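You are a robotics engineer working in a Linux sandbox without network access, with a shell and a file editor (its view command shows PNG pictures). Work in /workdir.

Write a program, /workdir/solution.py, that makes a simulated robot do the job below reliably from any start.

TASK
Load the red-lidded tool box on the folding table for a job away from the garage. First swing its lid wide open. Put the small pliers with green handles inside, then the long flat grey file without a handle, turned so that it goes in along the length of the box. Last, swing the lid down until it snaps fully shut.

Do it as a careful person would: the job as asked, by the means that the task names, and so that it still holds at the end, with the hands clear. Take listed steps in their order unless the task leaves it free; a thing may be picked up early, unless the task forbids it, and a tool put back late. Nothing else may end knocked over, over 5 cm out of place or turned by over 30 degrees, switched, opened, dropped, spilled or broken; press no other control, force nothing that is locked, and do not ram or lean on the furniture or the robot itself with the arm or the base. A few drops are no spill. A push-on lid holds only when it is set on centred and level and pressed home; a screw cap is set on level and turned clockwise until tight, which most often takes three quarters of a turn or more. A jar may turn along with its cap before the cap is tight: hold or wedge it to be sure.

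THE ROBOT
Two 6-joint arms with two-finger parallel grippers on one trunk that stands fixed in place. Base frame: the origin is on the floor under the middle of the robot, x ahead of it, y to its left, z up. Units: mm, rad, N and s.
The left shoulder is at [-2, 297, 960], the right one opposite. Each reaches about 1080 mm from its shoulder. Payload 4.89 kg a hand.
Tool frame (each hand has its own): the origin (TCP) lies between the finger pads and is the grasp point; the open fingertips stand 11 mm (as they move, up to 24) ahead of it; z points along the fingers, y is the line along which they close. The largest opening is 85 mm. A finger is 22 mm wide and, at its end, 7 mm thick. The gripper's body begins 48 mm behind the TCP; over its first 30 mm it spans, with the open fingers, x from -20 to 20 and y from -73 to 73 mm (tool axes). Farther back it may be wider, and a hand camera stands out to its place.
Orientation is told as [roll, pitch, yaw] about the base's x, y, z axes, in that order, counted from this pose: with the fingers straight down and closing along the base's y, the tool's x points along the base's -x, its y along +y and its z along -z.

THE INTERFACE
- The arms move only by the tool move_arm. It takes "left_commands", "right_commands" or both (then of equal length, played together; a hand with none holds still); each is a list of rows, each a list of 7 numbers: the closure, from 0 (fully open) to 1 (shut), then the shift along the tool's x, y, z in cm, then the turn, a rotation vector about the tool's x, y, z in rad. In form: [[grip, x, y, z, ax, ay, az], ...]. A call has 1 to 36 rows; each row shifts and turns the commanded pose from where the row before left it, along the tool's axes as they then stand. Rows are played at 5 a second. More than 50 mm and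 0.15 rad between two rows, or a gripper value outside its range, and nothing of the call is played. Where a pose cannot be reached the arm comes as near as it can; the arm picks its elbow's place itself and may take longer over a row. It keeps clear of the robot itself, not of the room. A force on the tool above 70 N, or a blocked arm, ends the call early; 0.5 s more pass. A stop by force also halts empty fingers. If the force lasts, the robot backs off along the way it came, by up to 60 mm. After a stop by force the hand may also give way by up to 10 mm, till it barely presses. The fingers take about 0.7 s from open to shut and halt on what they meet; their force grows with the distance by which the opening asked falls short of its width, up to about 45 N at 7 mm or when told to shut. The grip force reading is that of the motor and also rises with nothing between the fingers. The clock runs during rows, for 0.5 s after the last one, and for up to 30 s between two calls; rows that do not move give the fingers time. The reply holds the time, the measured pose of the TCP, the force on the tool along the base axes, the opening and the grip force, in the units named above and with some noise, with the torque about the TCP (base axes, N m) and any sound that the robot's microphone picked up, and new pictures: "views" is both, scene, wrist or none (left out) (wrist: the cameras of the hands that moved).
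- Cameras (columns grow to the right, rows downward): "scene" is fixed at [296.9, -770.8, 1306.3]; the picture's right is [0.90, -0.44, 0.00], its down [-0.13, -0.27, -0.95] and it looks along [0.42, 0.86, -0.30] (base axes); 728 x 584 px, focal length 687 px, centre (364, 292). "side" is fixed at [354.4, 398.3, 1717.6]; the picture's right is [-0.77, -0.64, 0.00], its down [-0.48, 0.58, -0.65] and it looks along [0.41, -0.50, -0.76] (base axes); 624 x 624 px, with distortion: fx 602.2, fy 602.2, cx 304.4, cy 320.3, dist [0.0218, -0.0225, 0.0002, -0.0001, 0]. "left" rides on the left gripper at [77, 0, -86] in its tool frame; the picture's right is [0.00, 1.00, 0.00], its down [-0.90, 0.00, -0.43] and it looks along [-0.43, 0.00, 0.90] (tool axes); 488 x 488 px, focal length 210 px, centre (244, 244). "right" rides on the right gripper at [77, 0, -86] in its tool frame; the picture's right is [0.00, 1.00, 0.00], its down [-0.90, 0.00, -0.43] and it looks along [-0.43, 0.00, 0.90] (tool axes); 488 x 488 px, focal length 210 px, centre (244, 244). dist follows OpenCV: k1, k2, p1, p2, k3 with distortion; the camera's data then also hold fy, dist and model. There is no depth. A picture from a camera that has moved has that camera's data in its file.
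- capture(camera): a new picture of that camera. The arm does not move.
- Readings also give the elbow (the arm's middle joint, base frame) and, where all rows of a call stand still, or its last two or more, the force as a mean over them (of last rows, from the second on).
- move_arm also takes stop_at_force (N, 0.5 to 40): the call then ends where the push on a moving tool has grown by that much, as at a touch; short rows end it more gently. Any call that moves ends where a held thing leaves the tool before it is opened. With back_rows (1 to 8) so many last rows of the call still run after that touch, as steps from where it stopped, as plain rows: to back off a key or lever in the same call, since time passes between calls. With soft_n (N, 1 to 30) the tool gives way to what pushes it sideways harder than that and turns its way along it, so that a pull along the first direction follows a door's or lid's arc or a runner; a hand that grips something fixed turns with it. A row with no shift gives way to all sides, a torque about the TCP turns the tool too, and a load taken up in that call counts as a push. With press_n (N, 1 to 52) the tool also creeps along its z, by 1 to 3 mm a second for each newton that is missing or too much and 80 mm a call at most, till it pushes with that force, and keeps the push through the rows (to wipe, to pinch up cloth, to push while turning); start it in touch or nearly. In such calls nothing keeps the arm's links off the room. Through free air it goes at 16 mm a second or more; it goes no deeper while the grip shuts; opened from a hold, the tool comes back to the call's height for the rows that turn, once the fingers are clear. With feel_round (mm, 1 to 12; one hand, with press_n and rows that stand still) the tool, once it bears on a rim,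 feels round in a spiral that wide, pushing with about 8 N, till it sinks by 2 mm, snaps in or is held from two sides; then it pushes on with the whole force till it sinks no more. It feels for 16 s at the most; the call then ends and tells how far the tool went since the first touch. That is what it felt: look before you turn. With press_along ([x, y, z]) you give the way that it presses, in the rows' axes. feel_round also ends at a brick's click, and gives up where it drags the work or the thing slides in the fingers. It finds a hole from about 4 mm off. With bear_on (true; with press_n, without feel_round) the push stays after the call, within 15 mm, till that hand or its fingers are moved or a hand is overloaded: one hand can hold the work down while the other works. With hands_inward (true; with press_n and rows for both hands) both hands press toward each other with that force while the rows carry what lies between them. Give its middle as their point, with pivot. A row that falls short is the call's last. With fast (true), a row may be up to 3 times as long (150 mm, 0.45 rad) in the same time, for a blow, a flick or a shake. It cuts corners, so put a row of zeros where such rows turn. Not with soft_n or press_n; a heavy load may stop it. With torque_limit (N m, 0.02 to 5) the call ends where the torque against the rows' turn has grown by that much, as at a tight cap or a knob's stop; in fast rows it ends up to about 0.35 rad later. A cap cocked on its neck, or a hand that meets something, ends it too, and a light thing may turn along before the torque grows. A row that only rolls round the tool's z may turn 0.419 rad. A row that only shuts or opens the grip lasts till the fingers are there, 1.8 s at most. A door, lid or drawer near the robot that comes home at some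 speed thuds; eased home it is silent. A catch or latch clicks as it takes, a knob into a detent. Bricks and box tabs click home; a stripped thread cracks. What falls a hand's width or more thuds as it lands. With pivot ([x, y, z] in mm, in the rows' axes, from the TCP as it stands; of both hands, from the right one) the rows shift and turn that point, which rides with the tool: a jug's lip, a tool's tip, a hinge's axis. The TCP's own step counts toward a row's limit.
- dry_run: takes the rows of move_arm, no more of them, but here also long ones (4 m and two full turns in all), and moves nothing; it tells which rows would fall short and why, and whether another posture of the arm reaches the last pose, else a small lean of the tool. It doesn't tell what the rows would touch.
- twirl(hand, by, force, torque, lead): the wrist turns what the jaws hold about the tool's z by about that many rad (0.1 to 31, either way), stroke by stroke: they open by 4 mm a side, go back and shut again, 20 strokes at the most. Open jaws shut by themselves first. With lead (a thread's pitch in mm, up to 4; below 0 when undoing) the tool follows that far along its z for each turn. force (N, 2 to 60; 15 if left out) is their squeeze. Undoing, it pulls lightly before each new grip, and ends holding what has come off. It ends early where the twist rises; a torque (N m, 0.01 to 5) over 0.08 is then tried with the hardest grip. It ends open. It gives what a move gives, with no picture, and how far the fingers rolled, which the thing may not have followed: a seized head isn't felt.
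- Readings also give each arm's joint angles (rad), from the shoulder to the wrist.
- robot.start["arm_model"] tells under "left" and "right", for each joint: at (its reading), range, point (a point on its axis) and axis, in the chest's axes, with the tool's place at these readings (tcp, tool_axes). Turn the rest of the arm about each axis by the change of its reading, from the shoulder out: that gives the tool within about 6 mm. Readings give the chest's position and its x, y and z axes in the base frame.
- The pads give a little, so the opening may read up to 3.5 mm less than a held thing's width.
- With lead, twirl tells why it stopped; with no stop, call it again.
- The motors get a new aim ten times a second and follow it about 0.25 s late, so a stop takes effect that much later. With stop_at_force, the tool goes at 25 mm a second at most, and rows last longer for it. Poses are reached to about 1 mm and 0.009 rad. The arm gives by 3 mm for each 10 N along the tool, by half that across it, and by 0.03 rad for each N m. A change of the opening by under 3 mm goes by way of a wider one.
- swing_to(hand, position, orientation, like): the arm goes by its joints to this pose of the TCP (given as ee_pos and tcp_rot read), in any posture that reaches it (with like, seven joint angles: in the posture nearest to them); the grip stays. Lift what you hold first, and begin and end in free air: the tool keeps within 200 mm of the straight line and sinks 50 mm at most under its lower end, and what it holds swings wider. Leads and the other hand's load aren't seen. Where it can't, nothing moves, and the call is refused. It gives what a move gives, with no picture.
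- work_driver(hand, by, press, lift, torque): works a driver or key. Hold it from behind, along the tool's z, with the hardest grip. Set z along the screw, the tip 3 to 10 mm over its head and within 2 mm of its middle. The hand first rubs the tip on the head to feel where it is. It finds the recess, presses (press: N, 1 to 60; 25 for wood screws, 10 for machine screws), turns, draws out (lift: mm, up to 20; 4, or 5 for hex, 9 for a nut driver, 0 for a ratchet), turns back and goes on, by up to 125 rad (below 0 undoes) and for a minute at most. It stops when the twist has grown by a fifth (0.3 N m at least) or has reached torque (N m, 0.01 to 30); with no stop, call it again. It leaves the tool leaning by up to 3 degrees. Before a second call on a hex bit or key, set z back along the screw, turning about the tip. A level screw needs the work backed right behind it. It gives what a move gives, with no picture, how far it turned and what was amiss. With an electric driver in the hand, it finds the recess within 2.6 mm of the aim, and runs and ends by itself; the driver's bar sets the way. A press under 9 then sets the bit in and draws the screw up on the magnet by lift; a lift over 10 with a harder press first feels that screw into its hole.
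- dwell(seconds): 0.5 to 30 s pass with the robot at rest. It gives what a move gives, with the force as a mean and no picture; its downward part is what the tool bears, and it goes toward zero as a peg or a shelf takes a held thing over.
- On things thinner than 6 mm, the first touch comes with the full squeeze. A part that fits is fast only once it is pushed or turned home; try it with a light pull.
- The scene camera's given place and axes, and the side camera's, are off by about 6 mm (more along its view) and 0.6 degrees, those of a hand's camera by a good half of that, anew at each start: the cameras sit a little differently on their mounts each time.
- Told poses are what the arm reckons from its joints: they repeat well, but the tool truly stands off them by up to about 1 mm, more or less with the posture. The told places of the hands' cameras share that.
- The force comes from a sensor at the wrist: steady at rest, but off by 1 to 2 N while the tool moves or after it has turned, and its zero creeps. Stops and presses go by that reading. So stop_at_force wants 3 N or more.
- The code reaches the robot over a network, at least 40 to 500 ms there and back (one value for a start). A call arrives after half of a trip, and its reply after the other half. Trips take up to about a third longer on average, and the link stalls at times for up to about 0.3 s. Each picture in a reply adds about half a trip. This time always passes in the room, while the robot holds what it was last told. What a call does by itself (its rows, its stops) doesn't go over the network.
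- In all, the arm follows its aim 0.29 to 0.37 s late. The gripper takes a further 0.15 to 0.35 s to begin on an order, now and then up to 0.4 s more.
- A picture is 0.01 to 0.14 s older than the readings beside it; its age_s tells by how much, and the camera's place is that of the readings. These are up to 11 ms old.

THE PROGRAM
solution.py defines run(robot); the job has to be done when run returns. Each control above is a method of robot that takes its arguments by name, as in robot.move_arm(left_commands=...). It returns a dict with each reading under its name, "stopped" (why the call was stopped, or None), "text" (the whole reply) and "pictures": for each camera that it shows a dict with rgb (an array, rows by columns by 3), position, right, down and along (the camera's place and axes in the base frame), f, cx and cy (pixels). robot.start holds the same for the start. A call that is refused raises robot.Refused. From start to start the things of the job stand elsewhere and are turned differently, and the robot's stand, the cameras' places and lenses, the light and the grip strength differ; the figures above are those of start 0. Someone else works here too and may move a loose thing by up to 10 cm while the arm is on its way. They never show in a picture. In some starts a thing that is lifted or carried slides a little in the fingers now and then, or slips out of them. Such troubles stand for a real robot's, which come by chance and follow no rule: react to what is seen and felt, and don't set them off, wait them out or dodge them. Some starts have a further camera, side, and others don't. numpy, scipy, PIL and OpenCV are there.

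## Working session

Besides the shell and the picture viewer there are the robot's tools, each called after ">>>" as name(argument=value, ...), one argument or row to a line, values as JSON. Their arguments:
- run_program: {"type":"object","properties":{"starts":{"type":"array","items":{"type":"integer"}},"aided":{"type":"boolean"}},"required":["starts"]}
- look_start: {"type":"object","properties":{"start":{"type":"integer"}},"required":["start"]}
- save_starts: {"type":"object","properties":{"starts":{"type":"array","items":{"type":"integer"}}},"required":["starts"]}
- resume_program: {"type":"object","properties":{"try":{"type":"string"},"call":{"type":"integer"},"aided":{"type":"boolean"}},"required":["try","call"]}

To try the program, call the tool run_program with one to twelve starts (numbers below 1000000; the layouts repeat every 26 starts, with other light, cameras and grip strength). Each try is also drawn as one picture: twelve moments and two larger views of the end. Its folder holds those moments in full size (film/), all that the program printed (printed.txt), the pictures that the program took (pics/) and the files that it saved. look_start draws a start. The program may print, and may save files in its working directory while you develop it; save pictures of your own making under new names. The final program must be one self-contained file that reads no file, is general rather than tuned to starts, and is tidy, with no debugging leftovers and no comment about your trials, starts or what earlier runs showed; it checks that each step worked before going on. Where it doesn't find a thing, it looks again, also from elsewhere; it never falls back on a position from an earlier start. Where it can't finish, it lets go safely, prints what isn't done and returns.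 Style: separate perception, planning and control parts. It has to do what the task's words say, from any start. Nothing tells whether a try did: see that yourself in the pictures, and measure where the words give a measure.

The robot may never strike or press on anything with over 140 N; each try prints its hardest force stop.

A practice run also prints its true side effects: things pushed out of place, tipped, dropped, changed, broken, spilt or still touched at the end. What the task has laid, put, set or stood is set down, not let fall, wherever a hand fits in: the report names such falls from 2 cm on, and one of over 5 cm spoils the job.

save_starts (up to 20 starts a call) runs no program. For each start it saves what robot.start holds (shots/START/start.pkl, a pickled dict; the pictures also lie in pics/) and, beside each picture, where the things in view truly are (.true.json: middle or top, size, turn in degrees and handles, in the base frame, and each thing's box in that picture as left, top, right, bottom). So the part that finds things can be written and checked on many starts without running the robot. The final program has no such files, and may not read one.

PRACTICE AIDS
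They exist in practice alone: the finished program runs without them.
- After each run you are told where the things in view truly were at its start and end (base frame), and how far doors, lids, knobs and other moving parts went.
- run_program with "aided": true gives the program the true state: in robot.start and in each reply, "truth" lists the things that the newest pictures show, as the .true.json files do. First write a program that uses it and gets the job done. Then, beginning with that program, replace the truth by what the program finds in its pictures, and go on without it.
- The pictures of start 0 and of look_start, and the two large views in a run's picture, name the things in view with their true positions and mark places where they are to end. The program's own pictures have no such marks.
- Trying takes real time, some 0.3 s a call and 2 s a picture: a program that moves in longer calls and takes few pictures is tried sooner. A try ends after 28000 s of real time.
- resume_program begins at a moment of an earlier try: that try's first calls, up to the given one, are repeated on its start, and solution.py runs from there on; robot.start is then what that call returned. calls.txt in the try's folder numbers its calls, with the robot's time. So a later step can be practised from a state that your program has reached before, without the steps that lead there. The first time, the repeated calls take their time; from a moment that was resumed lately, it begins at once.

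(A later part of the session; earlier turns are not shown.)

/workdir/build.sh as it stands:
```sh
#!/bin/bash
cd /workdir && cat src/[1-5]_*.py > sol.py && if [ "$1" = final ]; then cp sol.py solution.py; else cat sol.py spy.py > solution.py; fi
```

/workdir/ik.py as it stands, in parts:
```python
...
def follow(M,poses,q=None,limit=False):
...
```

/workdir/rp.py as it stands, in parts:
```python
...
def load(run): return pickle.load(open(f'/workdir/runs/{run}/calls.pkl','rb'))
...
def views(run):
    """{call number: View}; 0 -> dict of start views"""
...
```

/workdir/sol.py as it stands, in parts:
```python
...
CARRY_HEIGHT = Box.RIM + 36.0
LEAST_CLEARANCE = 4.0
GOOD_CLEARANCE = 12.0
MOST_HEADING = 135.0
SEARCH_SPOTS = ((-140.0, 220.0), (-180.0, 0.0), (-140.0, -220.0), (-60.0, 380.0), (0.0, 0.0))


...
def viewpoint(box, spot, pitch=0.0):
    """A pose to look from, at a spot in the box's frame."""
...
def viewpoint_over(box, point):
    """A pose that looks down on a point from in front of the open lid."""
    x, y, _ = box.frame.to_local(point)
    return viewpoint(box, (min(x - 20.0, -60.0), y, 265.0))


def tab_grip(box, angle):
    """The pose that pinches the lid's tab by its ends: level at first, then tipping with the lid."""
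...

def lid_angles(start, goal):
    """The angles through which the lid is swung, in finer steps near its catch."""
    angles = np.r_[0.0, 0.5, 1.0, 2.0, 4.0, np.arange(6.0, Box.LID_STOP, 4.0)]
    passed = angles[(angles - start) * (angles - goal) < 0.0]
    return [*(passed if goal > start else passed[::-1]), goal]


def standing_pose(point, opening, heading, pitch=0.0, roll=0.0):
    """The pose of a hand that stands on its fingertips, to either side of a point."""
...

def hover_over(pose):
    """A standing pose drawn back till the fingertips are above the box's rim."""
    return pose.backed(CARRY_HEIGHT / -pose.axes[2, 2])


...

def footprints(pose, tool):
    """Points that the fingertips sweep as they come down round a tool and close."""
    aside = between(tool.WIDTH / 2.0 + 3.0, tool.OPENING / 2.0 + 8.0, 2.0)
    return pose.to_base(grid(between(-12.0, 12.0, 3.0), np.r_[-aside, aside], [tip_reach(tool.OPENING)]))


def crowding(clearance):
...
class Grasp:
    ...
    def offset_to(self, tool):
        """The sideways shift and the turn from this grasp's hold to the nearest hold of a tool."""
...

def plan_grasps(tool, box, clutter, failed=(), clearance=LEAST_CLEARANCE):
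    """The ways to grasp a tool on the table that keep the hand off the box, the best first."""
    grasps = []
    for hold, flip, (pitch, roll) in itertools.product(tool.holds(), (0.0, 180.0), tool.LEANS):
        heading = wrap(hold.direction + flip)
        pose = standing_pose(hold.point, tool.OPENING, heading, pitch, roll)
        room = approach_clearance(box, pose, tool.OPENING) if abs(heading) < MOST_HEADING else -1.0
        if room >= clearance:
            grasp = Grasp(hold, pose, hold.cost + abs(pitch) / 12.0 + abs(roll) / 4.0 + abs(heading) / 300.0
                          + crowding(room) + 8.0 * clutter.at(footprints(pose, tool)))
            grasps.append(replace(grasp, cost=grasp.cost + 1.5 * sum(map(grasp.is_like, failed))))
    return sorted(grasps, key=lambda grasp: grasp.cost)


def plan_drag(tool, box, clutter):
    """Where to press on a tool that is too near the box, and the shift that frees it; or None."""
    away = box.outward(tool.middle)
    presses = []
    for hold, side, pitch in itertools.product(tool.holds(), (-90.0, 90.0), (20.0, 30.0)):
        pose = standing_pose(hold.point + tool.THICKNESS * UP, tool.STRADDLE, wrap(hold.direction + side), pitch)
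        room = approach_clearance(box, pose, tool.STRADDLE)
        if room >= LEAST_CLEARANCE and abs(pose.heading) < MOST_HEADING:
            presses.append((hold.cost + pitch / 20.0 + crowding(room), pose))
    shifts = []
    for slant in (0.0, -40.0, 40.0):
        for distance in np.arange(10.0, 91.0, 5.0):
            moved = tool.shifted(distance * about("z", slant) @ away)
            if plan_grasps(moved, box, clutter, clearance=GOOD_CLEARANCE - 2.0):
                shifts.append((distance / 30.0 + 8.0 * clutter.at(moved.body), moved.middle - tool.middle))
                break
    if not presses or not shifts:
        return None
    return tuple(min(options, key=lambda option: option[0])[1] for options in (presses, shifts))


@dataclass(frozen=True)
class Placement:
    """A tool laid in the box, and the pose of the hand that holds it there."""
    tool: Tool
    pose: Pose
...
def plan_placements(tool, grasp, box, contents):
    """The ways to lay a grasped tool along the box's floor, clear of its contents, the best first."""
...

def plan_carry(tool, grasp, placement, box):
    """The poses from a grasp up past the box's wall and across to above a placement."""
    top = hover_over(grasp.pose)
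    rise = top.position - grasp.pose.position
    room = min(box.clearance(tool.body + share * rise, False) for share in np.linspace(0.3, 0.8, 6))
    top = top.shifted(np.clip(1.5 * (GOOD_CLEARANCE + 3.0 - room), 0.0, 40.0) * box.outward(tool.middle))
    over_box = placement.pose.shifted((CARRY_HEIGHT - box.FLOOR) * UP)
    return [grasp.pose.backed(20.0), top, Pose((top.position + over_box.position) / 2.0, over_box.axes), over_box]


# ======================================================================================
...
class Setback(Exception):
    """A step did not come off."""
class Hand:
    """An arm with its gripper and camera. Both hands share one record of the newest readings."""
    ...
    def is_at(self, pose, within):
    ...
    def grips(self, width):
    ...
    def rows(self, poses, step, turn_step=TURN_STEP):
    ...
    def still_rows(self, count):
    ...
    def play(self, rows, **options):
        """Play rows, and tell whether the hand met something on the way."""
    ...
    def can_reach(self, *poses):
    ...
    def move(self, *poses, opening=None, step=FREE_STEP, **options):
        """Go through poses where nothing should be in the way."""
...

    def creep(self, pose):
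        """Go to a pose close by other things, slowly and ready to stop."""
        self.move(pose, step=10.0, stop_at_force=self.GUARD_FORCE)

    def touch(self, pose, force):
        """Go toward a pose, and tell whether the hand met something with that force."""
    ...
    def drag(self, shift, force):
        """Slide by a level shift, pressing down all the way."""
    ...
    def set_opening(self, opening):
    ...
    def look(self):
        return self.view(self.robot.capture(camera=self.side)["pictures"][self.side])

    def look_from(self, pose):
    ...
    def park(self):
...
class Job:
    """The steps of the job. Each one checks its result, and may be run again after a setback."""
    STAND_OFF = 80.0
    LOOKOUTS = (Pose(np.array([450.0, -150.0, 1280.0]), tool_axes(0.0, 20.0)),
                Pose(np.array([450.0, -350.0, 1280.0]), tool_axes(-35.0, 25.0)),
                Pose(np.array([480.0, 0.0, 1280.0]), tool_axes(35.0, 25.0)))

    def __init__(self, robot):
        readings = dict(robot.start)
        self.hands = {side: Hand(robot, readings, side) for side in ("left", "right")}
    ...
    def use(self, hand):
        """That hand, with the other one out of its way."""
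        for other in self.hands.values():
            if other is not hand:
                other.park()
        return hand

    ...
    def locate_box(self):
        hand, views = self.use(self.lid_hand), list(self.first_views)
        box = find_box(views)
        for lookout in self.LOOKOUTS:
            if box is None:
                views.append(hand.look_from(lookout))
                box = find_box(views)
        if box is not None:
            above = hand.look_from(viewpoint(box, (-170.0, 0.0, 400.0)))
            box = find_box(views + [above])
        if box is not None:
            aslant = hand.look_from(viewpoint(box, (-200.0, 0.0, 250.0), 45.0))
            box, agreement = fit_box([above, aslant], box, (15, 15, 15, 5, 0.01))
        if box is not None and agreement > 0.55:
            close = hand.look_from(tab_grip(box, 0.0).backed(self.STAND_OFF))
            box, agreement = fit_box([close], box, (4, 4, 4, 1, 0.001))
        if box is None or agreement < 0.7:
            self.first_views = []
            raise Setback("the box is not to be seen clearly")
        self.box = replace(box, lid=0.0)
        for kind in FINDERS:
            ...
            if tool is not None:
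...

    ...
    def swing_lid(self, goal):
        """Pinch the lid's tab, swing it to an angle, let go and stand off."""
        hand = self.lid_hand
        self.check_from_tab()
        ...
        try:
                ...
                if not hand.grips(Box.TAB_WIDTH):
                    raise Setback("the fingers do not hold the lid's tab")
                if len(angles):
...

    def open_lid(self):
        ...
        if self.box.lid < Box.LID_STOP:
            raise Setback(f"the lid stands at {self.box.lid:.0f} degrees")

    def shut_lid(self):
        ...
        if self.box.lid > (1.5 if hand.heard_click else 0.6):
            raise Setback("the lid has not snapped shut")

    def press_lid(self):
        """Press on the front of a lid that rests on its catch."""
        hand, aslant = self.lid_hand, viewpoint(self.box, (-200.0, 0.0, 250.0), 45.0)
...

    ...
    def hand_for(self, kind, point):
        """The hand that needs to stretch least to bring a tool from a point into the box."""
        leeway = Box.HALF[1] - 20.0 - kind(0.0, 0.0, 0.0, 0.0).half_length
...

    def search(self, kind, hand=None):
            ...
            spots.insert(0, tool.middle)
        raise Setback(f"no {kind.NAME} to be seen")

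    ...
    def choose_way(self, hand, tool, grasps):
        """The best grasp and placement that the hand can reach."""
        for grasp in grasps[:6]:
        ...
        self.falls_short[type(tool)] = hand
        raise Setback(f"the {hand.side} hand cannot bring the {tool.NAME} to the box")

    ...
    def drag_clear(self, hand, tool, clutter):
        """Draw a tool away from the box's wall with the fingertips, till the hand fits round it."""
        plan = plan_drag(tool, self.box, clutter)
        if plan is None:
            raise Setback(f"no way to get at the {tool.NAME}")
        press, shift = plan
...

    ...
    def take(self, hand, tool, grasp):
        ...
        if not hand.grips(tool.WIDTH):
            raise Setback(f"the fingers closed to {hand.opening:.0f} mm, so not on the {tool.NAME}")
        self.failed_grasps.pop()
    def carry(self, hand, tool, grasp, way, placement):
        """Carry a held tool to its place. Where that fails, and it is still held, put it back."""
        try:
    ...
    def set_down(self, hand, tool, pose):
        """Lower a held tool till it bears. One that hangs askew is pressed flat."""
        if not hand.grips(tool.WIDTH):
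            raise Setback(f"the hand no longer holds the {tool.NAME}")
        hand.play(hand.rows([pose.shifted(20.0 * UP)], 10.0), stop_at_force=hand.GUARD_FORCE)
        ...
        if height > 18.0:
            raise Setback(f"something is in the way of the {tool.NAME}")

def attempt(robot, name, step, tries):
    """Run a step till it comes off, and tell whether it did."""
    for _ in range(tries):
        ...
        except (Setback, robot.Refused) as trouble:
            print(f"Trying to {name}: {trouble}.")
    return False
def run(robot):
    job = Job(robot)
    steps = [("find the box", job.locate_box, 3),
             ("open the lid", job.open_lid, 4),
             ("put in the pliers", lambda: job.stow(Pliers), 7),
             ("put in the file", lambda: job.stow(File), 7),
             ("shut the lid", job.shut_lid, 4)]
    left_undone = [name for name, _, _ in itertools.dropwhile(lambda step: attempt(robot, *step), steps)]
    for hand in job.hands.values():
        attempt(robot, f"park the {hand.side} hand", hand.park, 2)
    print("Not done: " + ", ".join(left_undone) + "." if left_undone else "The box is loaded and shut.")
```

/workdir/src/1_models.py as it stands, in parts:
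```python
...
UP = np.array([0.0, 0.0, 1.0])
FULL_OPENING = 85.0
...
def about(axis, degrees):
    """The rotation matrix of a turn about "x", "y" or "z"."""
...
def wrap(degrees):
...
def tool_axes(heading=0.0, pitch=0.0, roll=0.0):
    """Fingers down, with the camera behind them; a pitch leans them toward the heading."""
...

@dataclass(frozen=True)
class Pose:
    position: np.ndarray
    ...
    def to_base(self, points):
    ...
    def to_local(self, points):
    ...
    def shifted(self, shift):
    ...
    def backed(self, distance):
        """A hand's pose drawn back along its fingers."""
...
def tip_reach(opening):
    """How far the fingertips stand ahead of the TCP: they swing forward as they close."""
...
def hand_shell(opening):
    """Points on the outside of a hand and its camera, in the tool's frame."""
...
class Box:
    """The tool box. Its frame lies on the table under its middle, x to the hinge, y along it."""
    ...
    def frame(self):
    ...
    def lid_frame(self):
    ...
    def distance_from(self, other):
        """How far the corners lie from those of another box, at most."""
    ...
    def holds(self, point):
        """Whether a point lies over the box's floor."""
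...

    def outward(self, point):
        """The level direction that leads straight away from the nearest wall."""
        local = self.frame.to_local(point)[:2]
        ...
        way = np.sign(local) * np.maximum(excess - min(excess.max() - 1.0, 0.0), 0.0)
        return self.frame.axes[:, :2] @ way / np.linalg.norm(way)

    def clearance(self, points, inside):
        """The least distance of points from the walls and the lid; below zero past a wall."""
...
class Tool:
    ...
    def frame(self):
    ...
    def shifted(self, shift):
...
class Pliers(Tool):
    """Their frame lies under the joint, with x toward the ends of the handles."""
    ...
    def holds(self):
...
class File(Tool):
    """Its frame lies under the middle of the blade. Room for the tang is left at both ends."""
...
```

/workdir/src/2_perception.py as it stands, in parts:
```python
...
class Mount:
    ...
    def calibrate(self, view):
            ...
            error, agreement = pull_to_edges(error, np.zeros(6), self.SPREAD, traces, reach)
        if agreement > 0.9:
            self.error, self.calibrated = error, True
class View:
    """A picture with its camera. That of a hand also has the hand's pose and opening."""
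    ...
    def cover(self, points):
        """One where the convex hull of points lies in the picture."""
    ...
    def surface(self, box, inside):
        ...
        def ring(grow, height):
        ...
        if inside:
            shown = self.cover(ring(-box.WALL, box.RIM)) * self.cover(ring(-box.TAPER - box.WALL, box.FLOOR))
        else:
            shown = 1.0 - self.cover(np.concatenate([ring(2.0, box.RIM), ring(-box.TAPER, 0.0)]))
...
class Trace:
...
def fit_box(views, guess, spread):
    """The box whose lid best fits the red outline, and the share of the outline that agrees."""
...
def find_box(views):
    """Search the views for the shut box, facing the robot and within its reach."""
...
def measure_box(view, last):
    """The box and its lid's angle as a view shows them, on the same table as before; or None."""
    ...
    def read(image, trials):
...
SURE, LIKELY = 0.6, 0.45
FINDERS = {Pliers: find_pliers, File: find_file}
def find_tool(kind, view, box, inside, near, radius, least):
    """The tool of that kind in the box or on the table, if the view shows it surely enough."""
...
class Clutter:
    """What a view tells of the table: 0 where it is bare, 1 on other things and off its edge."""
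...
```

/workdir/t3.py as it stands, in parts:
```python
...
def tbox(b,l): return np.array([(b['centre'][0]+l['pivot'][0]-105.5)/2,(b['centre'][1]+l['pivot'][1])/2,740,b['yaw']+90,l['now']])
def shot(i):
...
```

View /workdir/v/a.png

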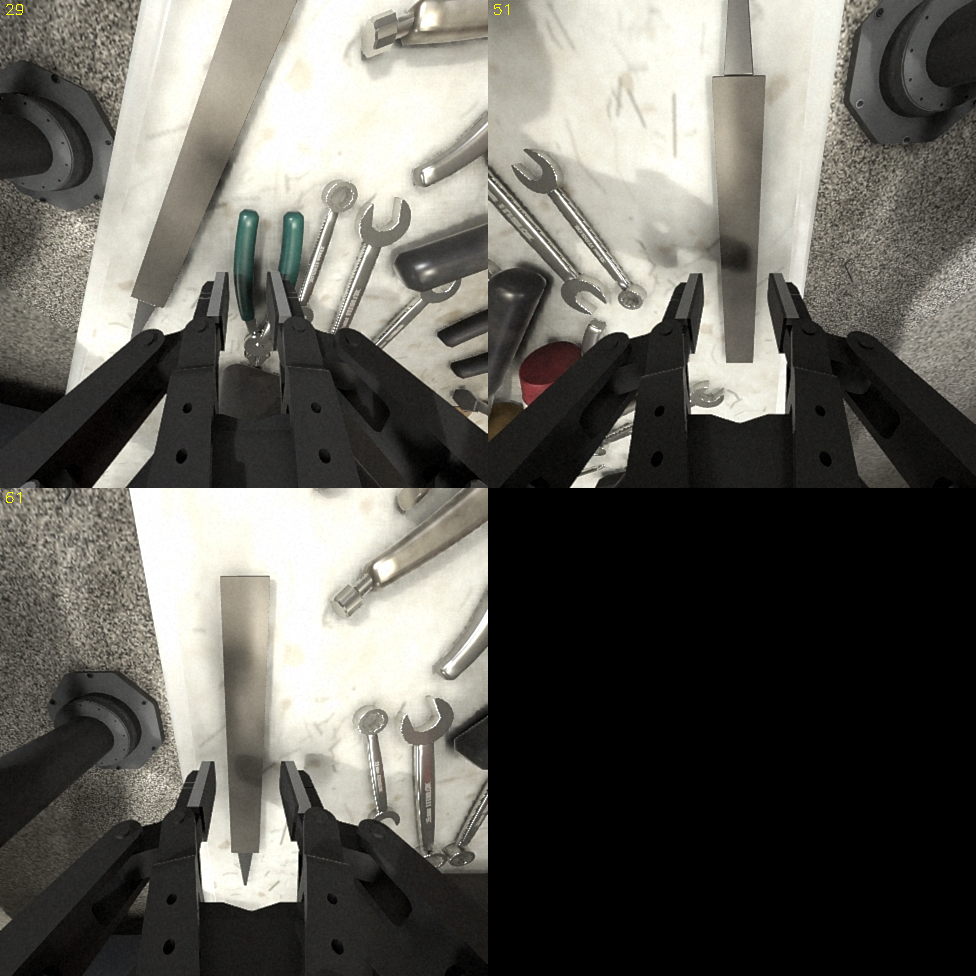

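```bash
cd /workdir && sed -i 's/if agreement > 0.9:/if agreement > 0.7:/' src/2_perception.py && ./build.sh && cat > t15.py <<'EOF'
from rp import *
def truth(r,name):
    t=r.get('truth'); t=t['things'] if isinstance(t,dict) else t
    return next((x for x in t or [] if x['name']==name),None)
for run in sys.argv[1:]:
    V=views(run); start,calls=load(run); print(run)
    for k in V:
        if k and ('come_down' in V[k].who):
            v=V[k]; r=calls[k-1][2]; b=truth(r,'tool box') or truth(start,'tool box')
            box=Box(b['centre'][0],b['centre'][1],740,b['yaw']+90,105)
            kind=Pliers if v.opening<30 else File
            t=truth(r,'small pliers' if kind is Pliers else 'flat file')
            tool,q=FINDERS[kind](v,box,False,v.tool.position,110)
            d=(tool.frame.position - t['centre']) @ about('z', t['yaw']) - ((-40, -4.5, 0) if kind is Pliers else (-25, 0, 0))
            print('  ',k,v.side,kind.NAME,round(q,2),d[:2],round(wrap(2*(tool.yaw-t['yaw']))/2,1))
EOF
python3 t15.py 011_start27 011_start28 011_start31 011_start33 011_start37; python3 t12.py 011_start27 011_start28 011_start31 011_start33 011_start37 >/dev/null
```

```text
011_start27
   28 left pliers 0.96 [-0.1 -1.6] 0.7
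   42 left pliers 0.98 [ 3.4 -1.1] 1.1
   65 right file 0.63 [-3.8  0.6] 0.3
011_start28
   28 left pliers 0.97 [ 3.3 -2.1] 1.4
   50 right file 0.72 [-2.  -1.9] -1.0
011_start31
   29 left pliers 0.92 [ 2.1 -2.1] 1.5
   59 right file 0.88 [-3.1 -0. ] 1.0
011_start33
   29 left pliers 0.95 [ 1.6 -1.3] -0.1
   51 left file 0.68 [-0.2  1.5] 1.3
   61 left file 0.68 [-0.7  2.2] -0.2
011_start37
   28 left pliers 0.96 [ 2.4 -0.1] -0.7
   50 right file 0.74 [2.3 0.3] -0.3
   68 right file 0.84 [ 1.1 -0.9] 0.0
```

View /workdir/v/a.png

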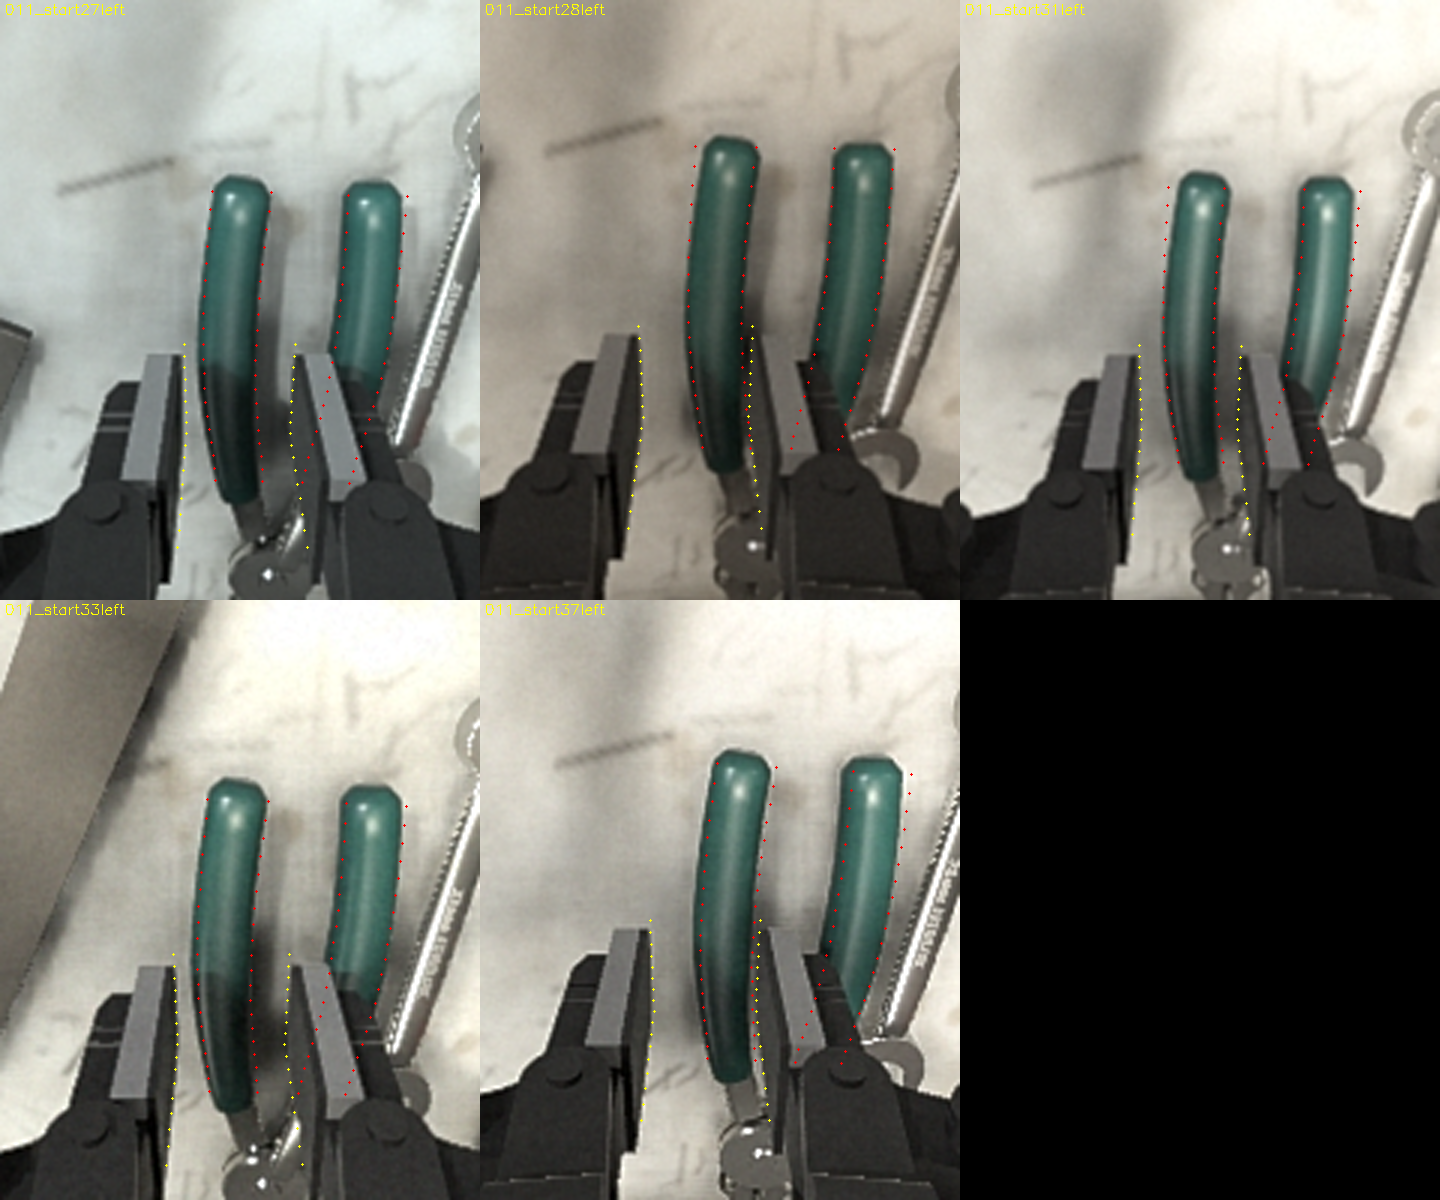

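```bash
cd /workdir && cp -r src src_v11 && python3 - <<'EOF'
import re
def sub(path, old, new):
    s=open(path).read(); assert s.count(old)==1, (path, old[:60], s.count(old)); open(path,'w').write(s.replace(old,new))
M,P,L,C='src/1_models.py','src/2_perception.py','src/3_planning.py','src/4_control.py'
sub(M,'''    def outward(self, point):
        """The level direction that leads straight away from the nearest wall."""''','''    def off_wall(self, point):
        """The level direction that leads straight away from the nearest wall, inside or outside."""''')
sub(M,'''        return self.frame.axes[:, :2] @ way / np.linalg.norm(way)''','''        return self.frame.axes[:, :2] @ way / np.linalg.norm(way) * (-1.0 if self.holds(point) else 1.0)''')
sub(P,'''            shown = self.cover(ring(-box.WALL, box.RIM)) * self.cover(ring(-box.TAPER - box.WALL, box.FLOOR))
''','''            shown = self.cover(ring(-box.TAPER - box.WALL, box.FLOOR))
            if not box.holds(self.pose().position):
                shown *= self.cover(ring(-box.WALL, box.RIM))
''')
sub(L,'''MOST_HEADING = 135.0
''','''MOST_HEADING = 135.0
STAND_OFF = 80.0
''')
sub(L,'''    """A pose that looks down on a point from in front of the open lid."""
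    x, y, _ = box.frame.to_local(point)
    return viewpoint(box, (min(x - 20.0, -60.0), y, 265.0))
''','''    """A pose that looks down on a point from in front of the open lid; in the box, on its whole floor."""
    x, y, _ = box.frame.to_local(point)
    return viewpoint(box, (-15.0, y, 200.0) if box.holds(point) else (min(x - 20.0, -60.0), y, 265.0))
''')
sub(L,'''def lid_angles(''','''def stand_off(grip):
    """A pose behind a grip on the tab. It dips a little, as the arm cannot draw a level hand far in."""
    return Pose(grip.position, grip.axes @ about("y", 10.0)).backed(STAND_OFF)


def lid_angles(''')
s=open(L).read()
a=s.index('def hover_over('); b=s.index('def footprints(')
s=s[:a]+'''def hover_over(box, pose):
    """A pose drawn up till the fingertips are above the rim: straight in the box, else along the fingers."""
    rise = max(box.table + CARRY_HEIGHT + tip_reach(0.0) - pose.position[2], 0.0)
    return pose.shifted(rise * UP) if box.holds(pose.position) else pose.backed(rise / -pose.axes[2, 2])


def approach_clearance(box, pose, opening):
    """How near the hand comes to the box on its way down to a standing pose."""
    if abs(pose.heading) > MOST_HEADING:
        return -np.inf
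    rises = np.linspace(0.0, 0.85, 6)[:, None, None] * (hover_over(box, pose).position - pose.position)
    return box.clearance(pose.to_base(hand_shell(opening)) + rises, box.holds(pose.position))


'''+s[b:]
a=s.index('def plan_grasps('); b=s.index('@dataclass(frozen=True)\nclass Placement')
s=s[:a]+'''def plan_grasps(tool, box, clutter, failed=(), clearance=LEAST_CLEARANCE):
    """The ways to grasp a tool that keep the hand off the box, the best first."""
    grasps = []
    for hold, flip, (pitch, roll) in itertools.product(tool.holds(), (0.0, 180.0), tool.LEANS):
        pose = standing_pose(hold.point, tool.OPENING, hold.direction + flip, pitch, roll)
        room = approach_clearance(box, pose, tool.OPENING)
        if room >= clearance:
            grasp = Grasp(hold, pose, hold.cost + abs(pitch) / 12.0 + abs(roll) / 4.0 + abs(pose.heading) / 300.0
                          + crowding(room) + 8.0 * clutter.at(footprints(pose, tool)))
            grasps.append(replace(grasp, cost=grasp.cost + 1.5 * sum(map(grasp.is_like, failed))))
    return sorted(grasps, key=lambda grasp: grasp.cost)


def freeing_shift(tool, box, clutter):
    """The best level shift that lets the hand fit round a tool that is too near a wall; or None."""
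    options = []
    for slant in (0.0, -40.0, 40.0):
        for distance in np.arange(10.0, 91.0, 5.0):
            moved = tool.shifted(distance * about("z", slant) @ box.off_wall(tool.middle))
            if plan_grasps(moved, box, clutter, clearance=GOOD_CLEARANCE - 2.0):
                options.append((distance / 30.0 + 8.0 * clutter.at(moved.body), moved.middle - tool.middle))
                break
    return min(options, key=lambda option: option[0])[1] if options else None


def plan_press(tool, box, shift):
    """The best pose to press on a tool with both fingertips and drag it by a shift; or None."""
    options = []
    for hold, side, pitch, aside in itertools.product(tool.holds(), (-90.0, 90.0), (-32.0, -24.0, 10.0, 20.0, 30.0),
                                                      (0.0, tool.WIDTH / 2.0 - 5.0)):
        point = hold.point + tool.THICKNESS * UP + aside * box.off_wall(tool.middle)
        pose = standing_pose(point, tool.STRADDLE, hold.direction + side, pitch)
        room = min(approach_clearance(box, end, tool.STRADDLE) for end in (pose, pose.shifted(shift)))
        if room > 0.0:
            options.append((hold.cost + abs(pitch) / 20.0 + aside / 5.0 + crowding(room), pose))
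    return min(options, key=lambda option: option[0])[1] if options else None


'''+s[b:]
a=s.index('def plan_carry('); 
s=s[:a]+'''def plan_carry(tool, grasp, placement, box):
    """The poses from a grasp up past the box's wall and across to above a placement."""
    top, over_box = hover_over(box, grasp.pose), hover_over(box, placement.pose)
    rise = top.position - grasp.pose.position
    if not box.holds(tool.middle):
        room = min(box.clearance(tool.body + share * rise, False) for share in np.linspace(0.3, 0.8, 6))
        top = top.shifted(np.clip(1.5 * (GOOD_CLEARANCE + 3.0 - room), 0.0, 40.0) * box.off_wall(tool.middle))
    halfway = Pose((top.position + over_box.position) / 2.0, over_box.axes)
    return [grasp.pose.shifted(rise / 8.0), top, halfway, over_box]
'''
open(L,'w').write(s)
sub(C,'''    def creep(self, pose):''','''    def follow(self, poses):
        """Go through poses with a hinged thing in the fingers, in one go, so that no strain adds up."""
        if self.play(self.rows(poses, 20.0) + self.still_rows(1)):
            raise Setback(f"the {self.side} hand met something on its way")

    def creep(self, pose):''')
EOF
cat > src/5_job.py <<'EOF'


# ======================================================================================
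# The job
# ======================================================================================

class Job:
    """The steps of the job. Each one checks its result, and may be run again after a setback."""
    LOOKOUTS = (Pose(np.array([450.0, -150.0, 1280.0]), tool_axes(0.0, 20.0)),
                Pose(np.array([450.0, -350.0, 1280.0]), tool_axes(-35.0, 25.0)),
                Pose(np.array([480.0, 0.0, 1280.0]), tool_axes(35.0, 25.0)))

    def __init__(self, robot):
        readings = dict(robot.start)
        self.hands = {side: Hand(robot, readings, side) for side in ("left", "right")}
        self.lid_hand = self.hands["right"]
        self.first_views = [self.hands[name].view(picture) if name in self.hands else View(picture)
                            for name, picture in robot.start["pictures"].items()]
        self.box = None
        self.failed_grasps = []
        # By the kind of tool:
        self.begun, self.lifted, self.laid = set(), set(), set()
        self.last_seen, self.contents, self.falls_short = {}, {}, {}

    def use(self, hand):
        """That hand, with the other one out of its way."""
        for other in self.hands.values():
            if other is not hand:
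                other.park()
        return hand

    # ---- the box -----------------------------------------------------------------------

    @property
    def lid_is_open(self):
        return self.box is not None and self.box.lid == Box.LID_STOP

    @property
    def before_tab(self):
        return stand_off(tab_grip(self.box, self.box.lid))

    def locate_box(self):
        views, self.first_views = self.first_views, []
        box = find_box(views)
        for lookout in self.LOOKOUTS:
            if box is None:
                views.append(self.use(self.hands["right"]).look_from(lookout))
                box = find_box(views)
        if box is not None:
            self.lid_hand = hand = self.use(self.hands["left" if box.y > 0.0 else "right"])
            above = hand.look_from(viewpoint(box, (-170.0, 0.0, 400.0)))
            box = find_box(views + [above])
        if box is not None:
            aslant = hand.look_from(viewpoint(box, (-200.0, 0.0, 250.0), 45.0))
            box, agreement = fit_box([above, aslant], box, (15, 15, 15, 5, 0.01))
        if box is not None and agreement > 0.55:
            close = hand.look_from(stand_off(tab_grip(box, 0.0)))
            box, agreement = fit_box([close], box, (4, 4, 4, 1, 0.001))
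        if box is None or agreement < 0.7:
            raise Setback("the box is not to be seen clearly")
        self.box = replace(box, lid=0.0)
        for kind in FINDERS:
            tool = find_tool(kind, above, box, False, box.frame.position, 450.0, SURE)
            if tool is not None:
                self.last_seen[kind] = tool.middle

    def check_box(self, pose, tolerance):
        """Look at the box from a pose, and follow it if it has moved by more than the tolerance."""
        seen = measure_box(self.use(self.lid_hand).look_from(pose), self.box)
        if seen is None:
            raise Setback("the box is not to be seen clearly")
        has_moved = seen.distance_from(self.box) > tolerance
        self.box = seen if has_moved else replace(self.box, lid=seen.lid)
        return has_moved

    def check_from_afar(self):
        return self.check_box(viewpoint(self.box, (-130.0, 0.0, 400.0), 45.0), 15.0)

    def check_from_tab(self):
        self.check_box(self.before_tab, 0.0)

    def swing_lid(self, goal):
        """Pinch the lid's tab, swing it to an angle, let go and stand off."""
        hand = self.lid_hand
        self.check_from_tab()
        try:
            hand.creep(tab_grip(self.box, self.box.lid))
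            hand.set_opening(Box.TAB_WIDTH - 15.0)
            if not hand.grips(Box.TAB_WIDTH):
                raise Setback("the fingers do not hold the lid's tab")
            hand.heard_click = False
            hand.follow([tab_grip(self.box, angle) for angle in lid_angles(self.box.lid, goal)])
            if goal <= 0.0 and not hand.heard_click:
                hand.touch(tab_grip(self.box, -3.0), 15.0)
        finally:
            hand.set_opening(FULL_OPENING)
            hand.move(stand_off(hand.pose))

    def open_lid(self):
        if not self.lid_hand.is_at(self.before_tab, 10.0):
            self.check_from_afar()
        if not self.lid_is_open:
            self.swing_lid(Box.LID_STOP - 3.0)
            self.box = replace(self.box, lid=Box.LID_STOP)
            self.check_from_tab()
        if not self.lid_is_open:
            raise Setback(f"the lid stands at {self.box.lid:.0f} degrees")

    def shut_lid(self):
        hand = self.lid_hand
        self.check_from_afar()
        hand.heard_click = False
        if self.box.lid > 5.0:
            self.swing_lid(0.0)
            self.box = replace(self.box, lid=0.0)
        if not hand.heard_click:
            self.press_lid()
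        self.check_from_tab()
        if self.box.lid > (1.5 if hand.heard_click else 0.6):
            raise Setback("the lid has not snapped shut")

    def press_lid(self):
        """Press on the front of a lid that rests on its catch."""
        hand, aslant = self.lid_hand, viewpoint(self.box, (-200.0, 0.0, 250.0), 45.0)
        top = self.box.lid_frame.to_base(Box.LID_MIDDLE + (-75.0, 0.0, Box.LID_HALF[2]))
        pose = standing_pose(top, 0.0, self.box.yaw)
        hand.move(aslant, pose.backed(50.0), opening=0.0)
        hand.touch(pose.backed(-20.0), 20.0)
        hand.move(pose.backed(50.0), aslant)

    # ---- the tools ---------------------------------------------------------------------

    def stow(self, kind):
        """Lay a tool in the box and see it there. One that has slipped in is picked up and laid anew."""
        if kind in self.begun:
            if self.check_from_afar():
                self.check_from_tab()
            if not self.lid_is_open:
                self.open_lid()
        self.begun.add(kind)
        for _ in range(5):
            hand, view, tool = self.search(kind)
            if kind in self.laid and kind in self.contents:
                return
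            clutter = Clutter(view, self.box, tool)
            grasps = plan_grasps(tool, self.box, clutter, self.failed_grasps)
            if grasps:
                self.transfer(hand, tool, *self.choose_way(hand, tool, grasps))
            else:
                self.drag_clear(hand, tool, clutter)
        raise Setback(f"still no {kind.NAME} laid in the box")

    def hand_for(self, kind, point):
        """The hand that needs to stretch least to bring a tool from a point into the box."""
        leeway = Box.HALF[1] - 20.0 - kind(0.0, 0.0, 0.0, 0.0).half_length
        goal = self.box.frame.to_base([0.0, np.clip(self.box.frame.to_local(point)[1], -leeway, leeway), 0.0])

        def stretch(hand):
            return max(np.linalg.norm(end[:2] - hand.shoulder) for end in (point, goal))

        return min(self.hands.values(), key=lambda hand: (hand is self.falls_short.get(kind), stretch(hand)))

    def search(self, kind):
        """Look down from one place after another, till a tool is seen from right above it."""
        spots = [self.box.frame.to_base([*spot, 0.0]) for spot in SEARCH_SPOTS]
        if kind in self.last_seen:
            spots.insert(0, self.last_seen[kind])
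        for _ in range(2 * len(SEARCH_SPOTS)):
            if not spots:
                break
            spot = spots.pop(0)
            hand, pose = self.use(self.hand_for(kind, spot)), viewpoint_over(self.box, spot)
            if not hand.can_reach(pose):
                continue
            view = hand.look_from(pose)
            tool = self.make_out(kind, view, spot)
            if tool is None:
                continue
            self.note(tool)
            if np.linalg.norm(viewpoint_over(self.box, tool.middle).position - pose.position) < 70.0:
                return hand, view, tool
            spots.insert(0, tool.middle)
        raise Setback(f"no {kind.NAME} to be seen")

    def make_out(self, kind, view, spot):
        """A tool as a view shows it: in the box, if it has been lifted, or else on the table round a spot."""
        tool = None
        if kind in self.lifted:
            least = LIKELY if kind in self.laid else SURE
            tool = find_tool(kind, view, self.box, True, self.box.frame.position, 180.0, least)
        return tool or find_tool(kind, view, self.box, False, spot, 300.0, SURE)

    def note(self, tool):
        """Keep in mind where a tool lies."""
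        self.last_seen[type(tool)] = tool.middle
        self.contents.pop(type(tool), None)
        if self.box.holds(tool.middle):
            self.contents[type(tool)] = tool

    def choose_way(self, hand, tool, grasps):
        """The best grasp and placement that the hand can reach."""
        others = [other for kind, other in self.contents.items() if kind is not type(tool)]
        for grasp in grasps[:6]:
            approach = [hover_over(self.box, grasp.pose), grasp.pose]
            if hand.can_reach(*approach):
                for placement in plan_placements(tool, grasp, self.box, others)[:4]:
                    if hand.can_reach(*approach, *plan_carry(tool, grasp, placement, self.box), placement.pose):
                        return grasp, placement
        self.falls_short[type(tool)] = hand
        raise Setback(f"the {hand.side} hand cannot bring the {tool.NAME} to the box")

    def drag_clear(self, hand, tool, clutter):
        """Draw a tool away from the box's wall with the fingertips, till the hand fits round it."""
        shift = freeing_shift(tool, self.box, clutter)
        press = None if shift is None else plan_press(tool, self.box, shift)
        if press is None:
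            raise Setback(f"no way to get at the {tool.NAME}")
        hand.move(hover_over(self.box, press), opening=tool.STRADDLE)
        try:
            hand.creep(press.backed(15.0))
            if hand.touch(press.backed(-3.0), 5.0) and hand.pose.position[2] > press.position[2] - 3.0:
                hand.drag(shift, 8.0)
                self.note(tool.shifted(shift))
        finally:
            hand.move(hover_over(self.box, hand.pose), step=hand.LOADED_STEP)

    def transfer(self, hand, tool, grasp, placement):
        """Pick a tool up and lay it down in the box."""
        kind = type(tool)
        hand.move(hover_over(self.box, grasp.pose), opening=tool.OPENING)
        try:
            self.take(hand, tool, grasp)
            self.lifted.add(kind)
            self.laid.discard(kind)
            self.contents.pop(kind, None)
            self.carry(hand, tool, grasp, placement)
            self.laid.add(kind)
            self.note(placement.tool)
        finally:
            hand.set_opening(tool.WIDTH + 9.0)
            hand.move(hover_over(self.box, hand.pose), step=hand.LOADED_STEP)

    def take(self, hand, tool, grasp):
        """Come down round a tool, look once more, go on till the fingertips touch, and close on it."""
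        self.failed_grasps.append(grasp)
        hand.creep(grasp.pose.backed(24.0))
        seen = find_tool(type(tool), hand.look(), self.box, self.box.holds(tool.middle), tool.middle, 110.0, LIKELY)
        if seen is None:
            raise Setback(f"no {tool.NAME} to be seen under the hand")
        self.note(seen)
        shift, twist = grasp.offset_to(seen)
        if np.linalg.norm(seen.middle - tool.middle) > 14.0 or np.linalg.norm(shift) > 7.0 or abs(twist) > 8.0:
            raise Setback(f"the hand is no longer over the {tool.NAME}")
        pose = grasp.pose.shifted(shift)
        hand.move(pose.backed(16.0))
        if not hand.touch(pose.backed(-6.0), 5.0):
            raise Setback("the fingertips did not meet the ground")
        hand.move(hand.pose.shifted(1.5 * UP))
        hand.set_opening(0.0)
        if not hand.grips(tool.WIDTH):
            raise Setback(f"the fingers closed to {hand.opening:.0f} mm, so not on the {tool.NAME}")
        self.failed_grasps.pop()

    def carry(self, hand, tool, grasp, placement):
        """Carry a held tool to its place. Where that fails, and it is still held, put it back."""
        lifted, top, *across = plan_carry(tool, grasp, placement, self.box)
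        try:
            hand.move(lifted, step=8.0)
            hand.move(top, *across, step=hand.LOADED_STEP)
            self.set_down(hand, tool, placement.pose)
        except Setback:
            if hand.grips(tool.WIDTH):
                hand.move(hover_over(self.box, hand.pose), top, step=hand.LOADED_STEP)
                self.set_down(hand, tool, grasp.pose)
            raise
        finally:
            self.last_seen[type(tool)] = hand.pose.position

    def set_down(self, hand, tool, pose):
        """Lower a held tool till it bears. One that hangs askew is pressed flat."""
        if not hand.grips(tool.WIDTH):
            raise Setback(f"the hand no longer holds the {tool.NAME}")
        hand.play(hand.rows([pose.shifted(20.0 * UP)], 10.0), stop_at_force=hand.GUARD_FORCE)
        for force in (4.0, 9.0):
            hand.touch(pose.shifted(-6.0 * UP), force)
            height = hand.pose.position[2] - pose.position[2]
            if height < 4.0:
                return
        if height > 18.0:
            raise Setback(f"something is in the way of the {tool.NAME}")


def attempt(robot, name, step, tries):
    """Run a step till it comes off, and tell whether it did."""
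    for _ in range(tries):
        try:
            step()
            return True
        except (Setback, robot.Refused) as trouble:
            print(f"Trying to {name}: {trouble}.")
    return False


def run(robot):
    job = Job(robot)
    # Each step has a name, what it needs to begin, what it does and how often it is tried.
    steps = [("find the box", lambda: True, job.locate_box, 3),
             ("open the lid", lambda: job.box is not None, job.open_lid, 4),
             ("lay the pliers in the box", lambda: job.lid_is_open, lambda: job.stow(Pliers), 7),
             ("lay the file in the box", lambda: Pliers in job.contents, lambda: job.stow(File), 7),
             ("shut the lid", lambda: File in job.contents, job.shut_lid, 4)]
    not_done = [name for name, is_ready, step, tries in steps if not (is_ready() and attempt(robot, name, step, tries))]
    for hand in job.hands.values():
        attempt(robot, f"park the {hand.side} hand", hand.park, 2)
    print("Not done: " + ", ".join(not_done) + "." if not_done else "The box is loaded and shut.")
EOF
./build.sh; python3 -m pyflakes sol.py 2>/dev/null; cat > t10.py <<'EOF'
from t3 import *
import sys
np.set_printoptions(suppress=True,linewidth=200,precision=1)
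class NoClutter:
    def at(self,p): return 0.0
def plan(tool_,box,cont):
    line=''; t0=time.time(); g=plan_grasps(tool_,box,NoClutter())
    if not g:
        sh=freeing_shift(tool_,box,NoClutter()); pr=None if sh is None else plan_press(tool_,box,sh)
        if pr is None: return f' NO WAY {sh}',None
        line+=f' DRAG {sh} h{pr.heading:.0f} p{np.degrees(np.arcsin((about("z",-pr.heading)@pr.axes)[0,2])):.0f} room{approach_clearance(box,pr,tool_.STRADDLE):.0f}'
        tool_=tool_.shifted(sh); g=plan_grasps(tool_,box,NoClutter())
    for gi,g0 in enumerate(g[:6]):
        p=plan_placements(tool_,g0,box,cont)
        if p: break
    else: return line+' NO PLACE',None
    w=plan_carry(tool_,g0,p[0],box)
    line+=f" {tool_.NAME} g{gi} at{box.frame.to_local(g0.hold.point)[:2]} h{g0.pose.heading:.0f} c{g0.cost:.1f} -> {box.frame.to_local(p[0].pose.position)} h{p[0].pose.heading:.0f} c{p[0].cost:.1f} {time.time()-t0:.1f}s|"
    return line,p[0].tool
if __name__=='__main__':
  for i in range(int(sys.argv[1]),int(sys.argv[2])):
    s,T=shot(i); tb=tbox(T['tool box'],T['tool box lid']); box=Box(*tb[:4],105.)
    t=T['small pliers']; c=np.array(t['centre']); j=c+about('z',t['yaw'])@[-40,-4.5,0]
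    pl=Pliers(j[0],j[1],740,t['yaw'],0)
    t=T['flat file']; c=np.array(t['centre'])+about('z',t['yaw'])@[-25,0,0]; fl=File(c[0],c[1],740,t['yaw'])
    a,laid=plan(pl,box,[]); b,_=plan(fl,box,[laid]); print(i,a,b)
EOF
timeout 550 python3 -u t10.py 0 26
```

```text
0  pliers g0 at[-123.   284.9] h-65 c0.2 -> [16.  75.  28.9] h-88 c2.5 0.7s|  file g0 at[-198.1  181.9] h85 c0.3 -> [-20.    0.   27.5] h90 c2.0 0.3s|
1  pliers g0 at[-122.5  285.4] h-65 c0.2 -> [16.  75.  28.9] h-88 c2.5 0.6s|  file g0 at[-178.8  197.5] h-90 c3.6 -> [-20.   15.   27.5] h-90 c2.2 0.3s|
2  pliers g0 at[-122.5  285.4] h-65 c0.2 -> [16.  75.  28.9] h-88 c2.5 0.6s|  file g0 at[-199.9  200.5] h88 c0.3 -> [-20.    0.   27.5] h90 c2.0 0.3s|
3  pliers g0 at[-122.5  285.4] h-65 c0.2 -> [16.  75.  28.9] h-88 c2.5 0.7s|  file g0 at[-186.7   39.2] h-81 c0.3 -> [-20.    0.   27.5] h-90 c1.5 0.3s|
4  pliers g0 at[-122.5  285.4] h-65 c0.2 -> [16.  75.  28.9] h-88 c2.5 0.7s|  file g0 at[-184.5  207.4] h-86 c0.5 -> [-20.    0.   27.5] h-90 c2.0 0.3s|
5  pliers g0 at[-123.   284.9] h-65 c0.2 -> [16.  75.  28.9] h-88 c2.5 0.6s|  DRAG [-35.   0.   0.] h-6 p30 room21 file g0 at[-185.1   61.9] h84 c1.4 -> [-20.    0.   27.5] h90 c1.5 1.1s|
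6  pliers g0 at[-122.5  285.4] h-65 c0.2 -> [16.  75.  28.9] h-88 c2.5 0.6s|  DRAG [-35.   0.   0.] h-4 p20 room17 file g0 at[-186.    60.4] h86 c0.3 -> [-20.    0.   27.5] h90 c1.5 1.0s|
7  pliers g0 at[-122.5  285.4] h-65 c0.2 -> [16.  75.  28.9] h-88 c2.5 0.6s|  file g0 at[-173.3  330.5] h89 c0.3 -> [-20.    0.   27.5] h90 c2.7 0.3s|
8  pliers g0 at[-122.5  285.4] h-65 c0.2 -> [16.  75.  28.9] h-88 c2.5 0.6s|  file g0 at[-194.5  238.4] h-86 c0.3 -> [-20.    0.   27.5] h-90 c2.2 0.3s|
9  pliers g0 at[-122.5  285.4] h-65 c0.2 -> [16.  75.  28.9] h-88 c2.5 0.6s|  file g0 at[-186.6  221.5] h-88 c0.3 -> [-20.    0.   27.5] h-90 c2.1 0.3s|
10  pliers g0 at[-122.5  285.4] h-65 c0.2 -> [16.  75.  28.9] h-88 c2.5 0.6s|  DRAG [-10.   0.   0.] h-4 p10 room20 file g0 at[-191.   140.4] h86 c0.8 -> [-20.    0.   27.5] h90 c1.8 0.7s|
11  pliers g0 at[-122.5  285.4] h-65 c0.2 -> [16.  75.  28.9] h-88 c2.5 0.6s|  file g0 at[-179.5   55.6] h75 c4.1 -> [-16.  -45.   27.5] h90 c1.5 0.4s|
12  pliers g0 at[-122.5  285.4] h-65 c0.2 -> [16.  75.  28.9] h-88 c2.5 0.7s|  file g0 at[-193.6  224.4] h85 c0.3 -> [-20.    0.   27.5] h90 c2.2 0.3s|
13  pliers g0 at[-122.5  285.4] h-65 c0.2 -> [16.  75.  28.9] h-88 c2.5 0.7s|  file g0 at[-194.1   74.5] h-87 c0.3 -> [-20.    0.   27.5] h-90 c1.5 0.4s|
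14  pliers g0 at[-122.5  285.4] h-65 c0.2 -> [16.  75.  28.9] h-88 c2.5 0.7s|  file g0 at[-189.1  272.6] h-84 c0.3 -> [-20.    0.   27.5] h-90 c2.4 0.3s|
15  pliers g0 at[-92.6 315.6] h-65 c0.2 -> [16.  75.  28.9] h-85 c2.5 0.6s|  DRAG [-10.   11.2   0. ] h-1 p30 room5 file g0 at[-126.   257.6] h-91 c2.3 -> [-20.   15.   27.5] h-87 c2.4 0.8s|
16  pliers g0 at[-122.5  285.4] h-65 c0.2 -> [16.  75.  28.9] h-88 c2.5 0.6s|  file g0 at[-199.9  102.5] h88 c0.3 -> [-20.    0.   27.5] h90 c1.6 0.4s|
17  pliers g0 at[-96.7 305.6] h-65 c0.2 -> [16.  75.  28.9] h-87 c2.5 0.7s|  DRAG [-6.8  7.3  0. ] h-10 p10 room15 file g0 at[-167.7  243.5] h80 c2.5 -> [-20.   15.   27.5] h91 c2.6 0.8s|
18  pliers g0 at[-123.   284.9] h-65 c0.2 -> [16.  75.  28.9] h-88 c2.5 0.9s|  file g0 at[-174.2  227. ] h-89 c3.2 -> [-20.   15.   27.5] h-90 c2.3 0.4s|
19  pliers g0 at[-122.5  285.4] h-65 c0.2 -> [16.  75.  28.9] h-88 c2.5 0.8s|  file g0 at[-198.3  146.5] h89 c0.3 -> [-20.    0.   27.5] h90 c1.8 0.3s|
20  pliers g0 at[-122.5  285.4] h-65 c0.2 -> [16.  75.  28.9] h-88 c2.5 0.7s|  file g0 at[-185.9  149.5] h88 c1.9 -> [-20.    0.   27.5] h90 c1.7 0.3s|
21  pliers g0 at[-122.5  285.4] h-65 c0.2 -> [16.  75.  28.9] h-88 c2.5 0.7s|  file g0 at[-178.    43.4] h86 c2.1 -> [-20.    0.   27.5] h90 c1.4 0.4s|
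22  pliers g0 at[-123.   284.9] h-65 c0.2 -> [16.  75.  28.9] h-88 c2.5 0.7s|  file g0 at[-188.5  140.5] h79 c1.8 -> [-20.    0.   27.5] h90 c1.9 0.3s|
23  pliers g0 at[-110.4  311. ] h-65 c0.2 -> [16.  75.  28.9] h-89 c2.6 0.7s|  DRAG [-4.1  9.1  0. ] h-1 p30 room14 file g0 at[-133.8  248.8] h-91 c2.6 -> [-20.   15.   27.5] h-91 c2.3 0.8s|
24  pliers g0 at[-123.   284.9] h-65 c0.2 -> [16.  75.  28.9] h-88 c2.5 0.7s|  file g0 at[-201.4  332.1] h85 c0.3 -> [-20.    0.   27.5] h90 c2.8 0.4s|
25  pliers g0 at[-123.   284.9] h-65 c0.2 -> [16.  75.  28.9] h-88 c2.5 0.7s|  DRAG [-10.   0.   0.] h-5 p10 room20 file g0 at[-191.1  144.9] h85 c0.9 -> [-20.    0.   27.5] h90 c1.8 0.7s|
```

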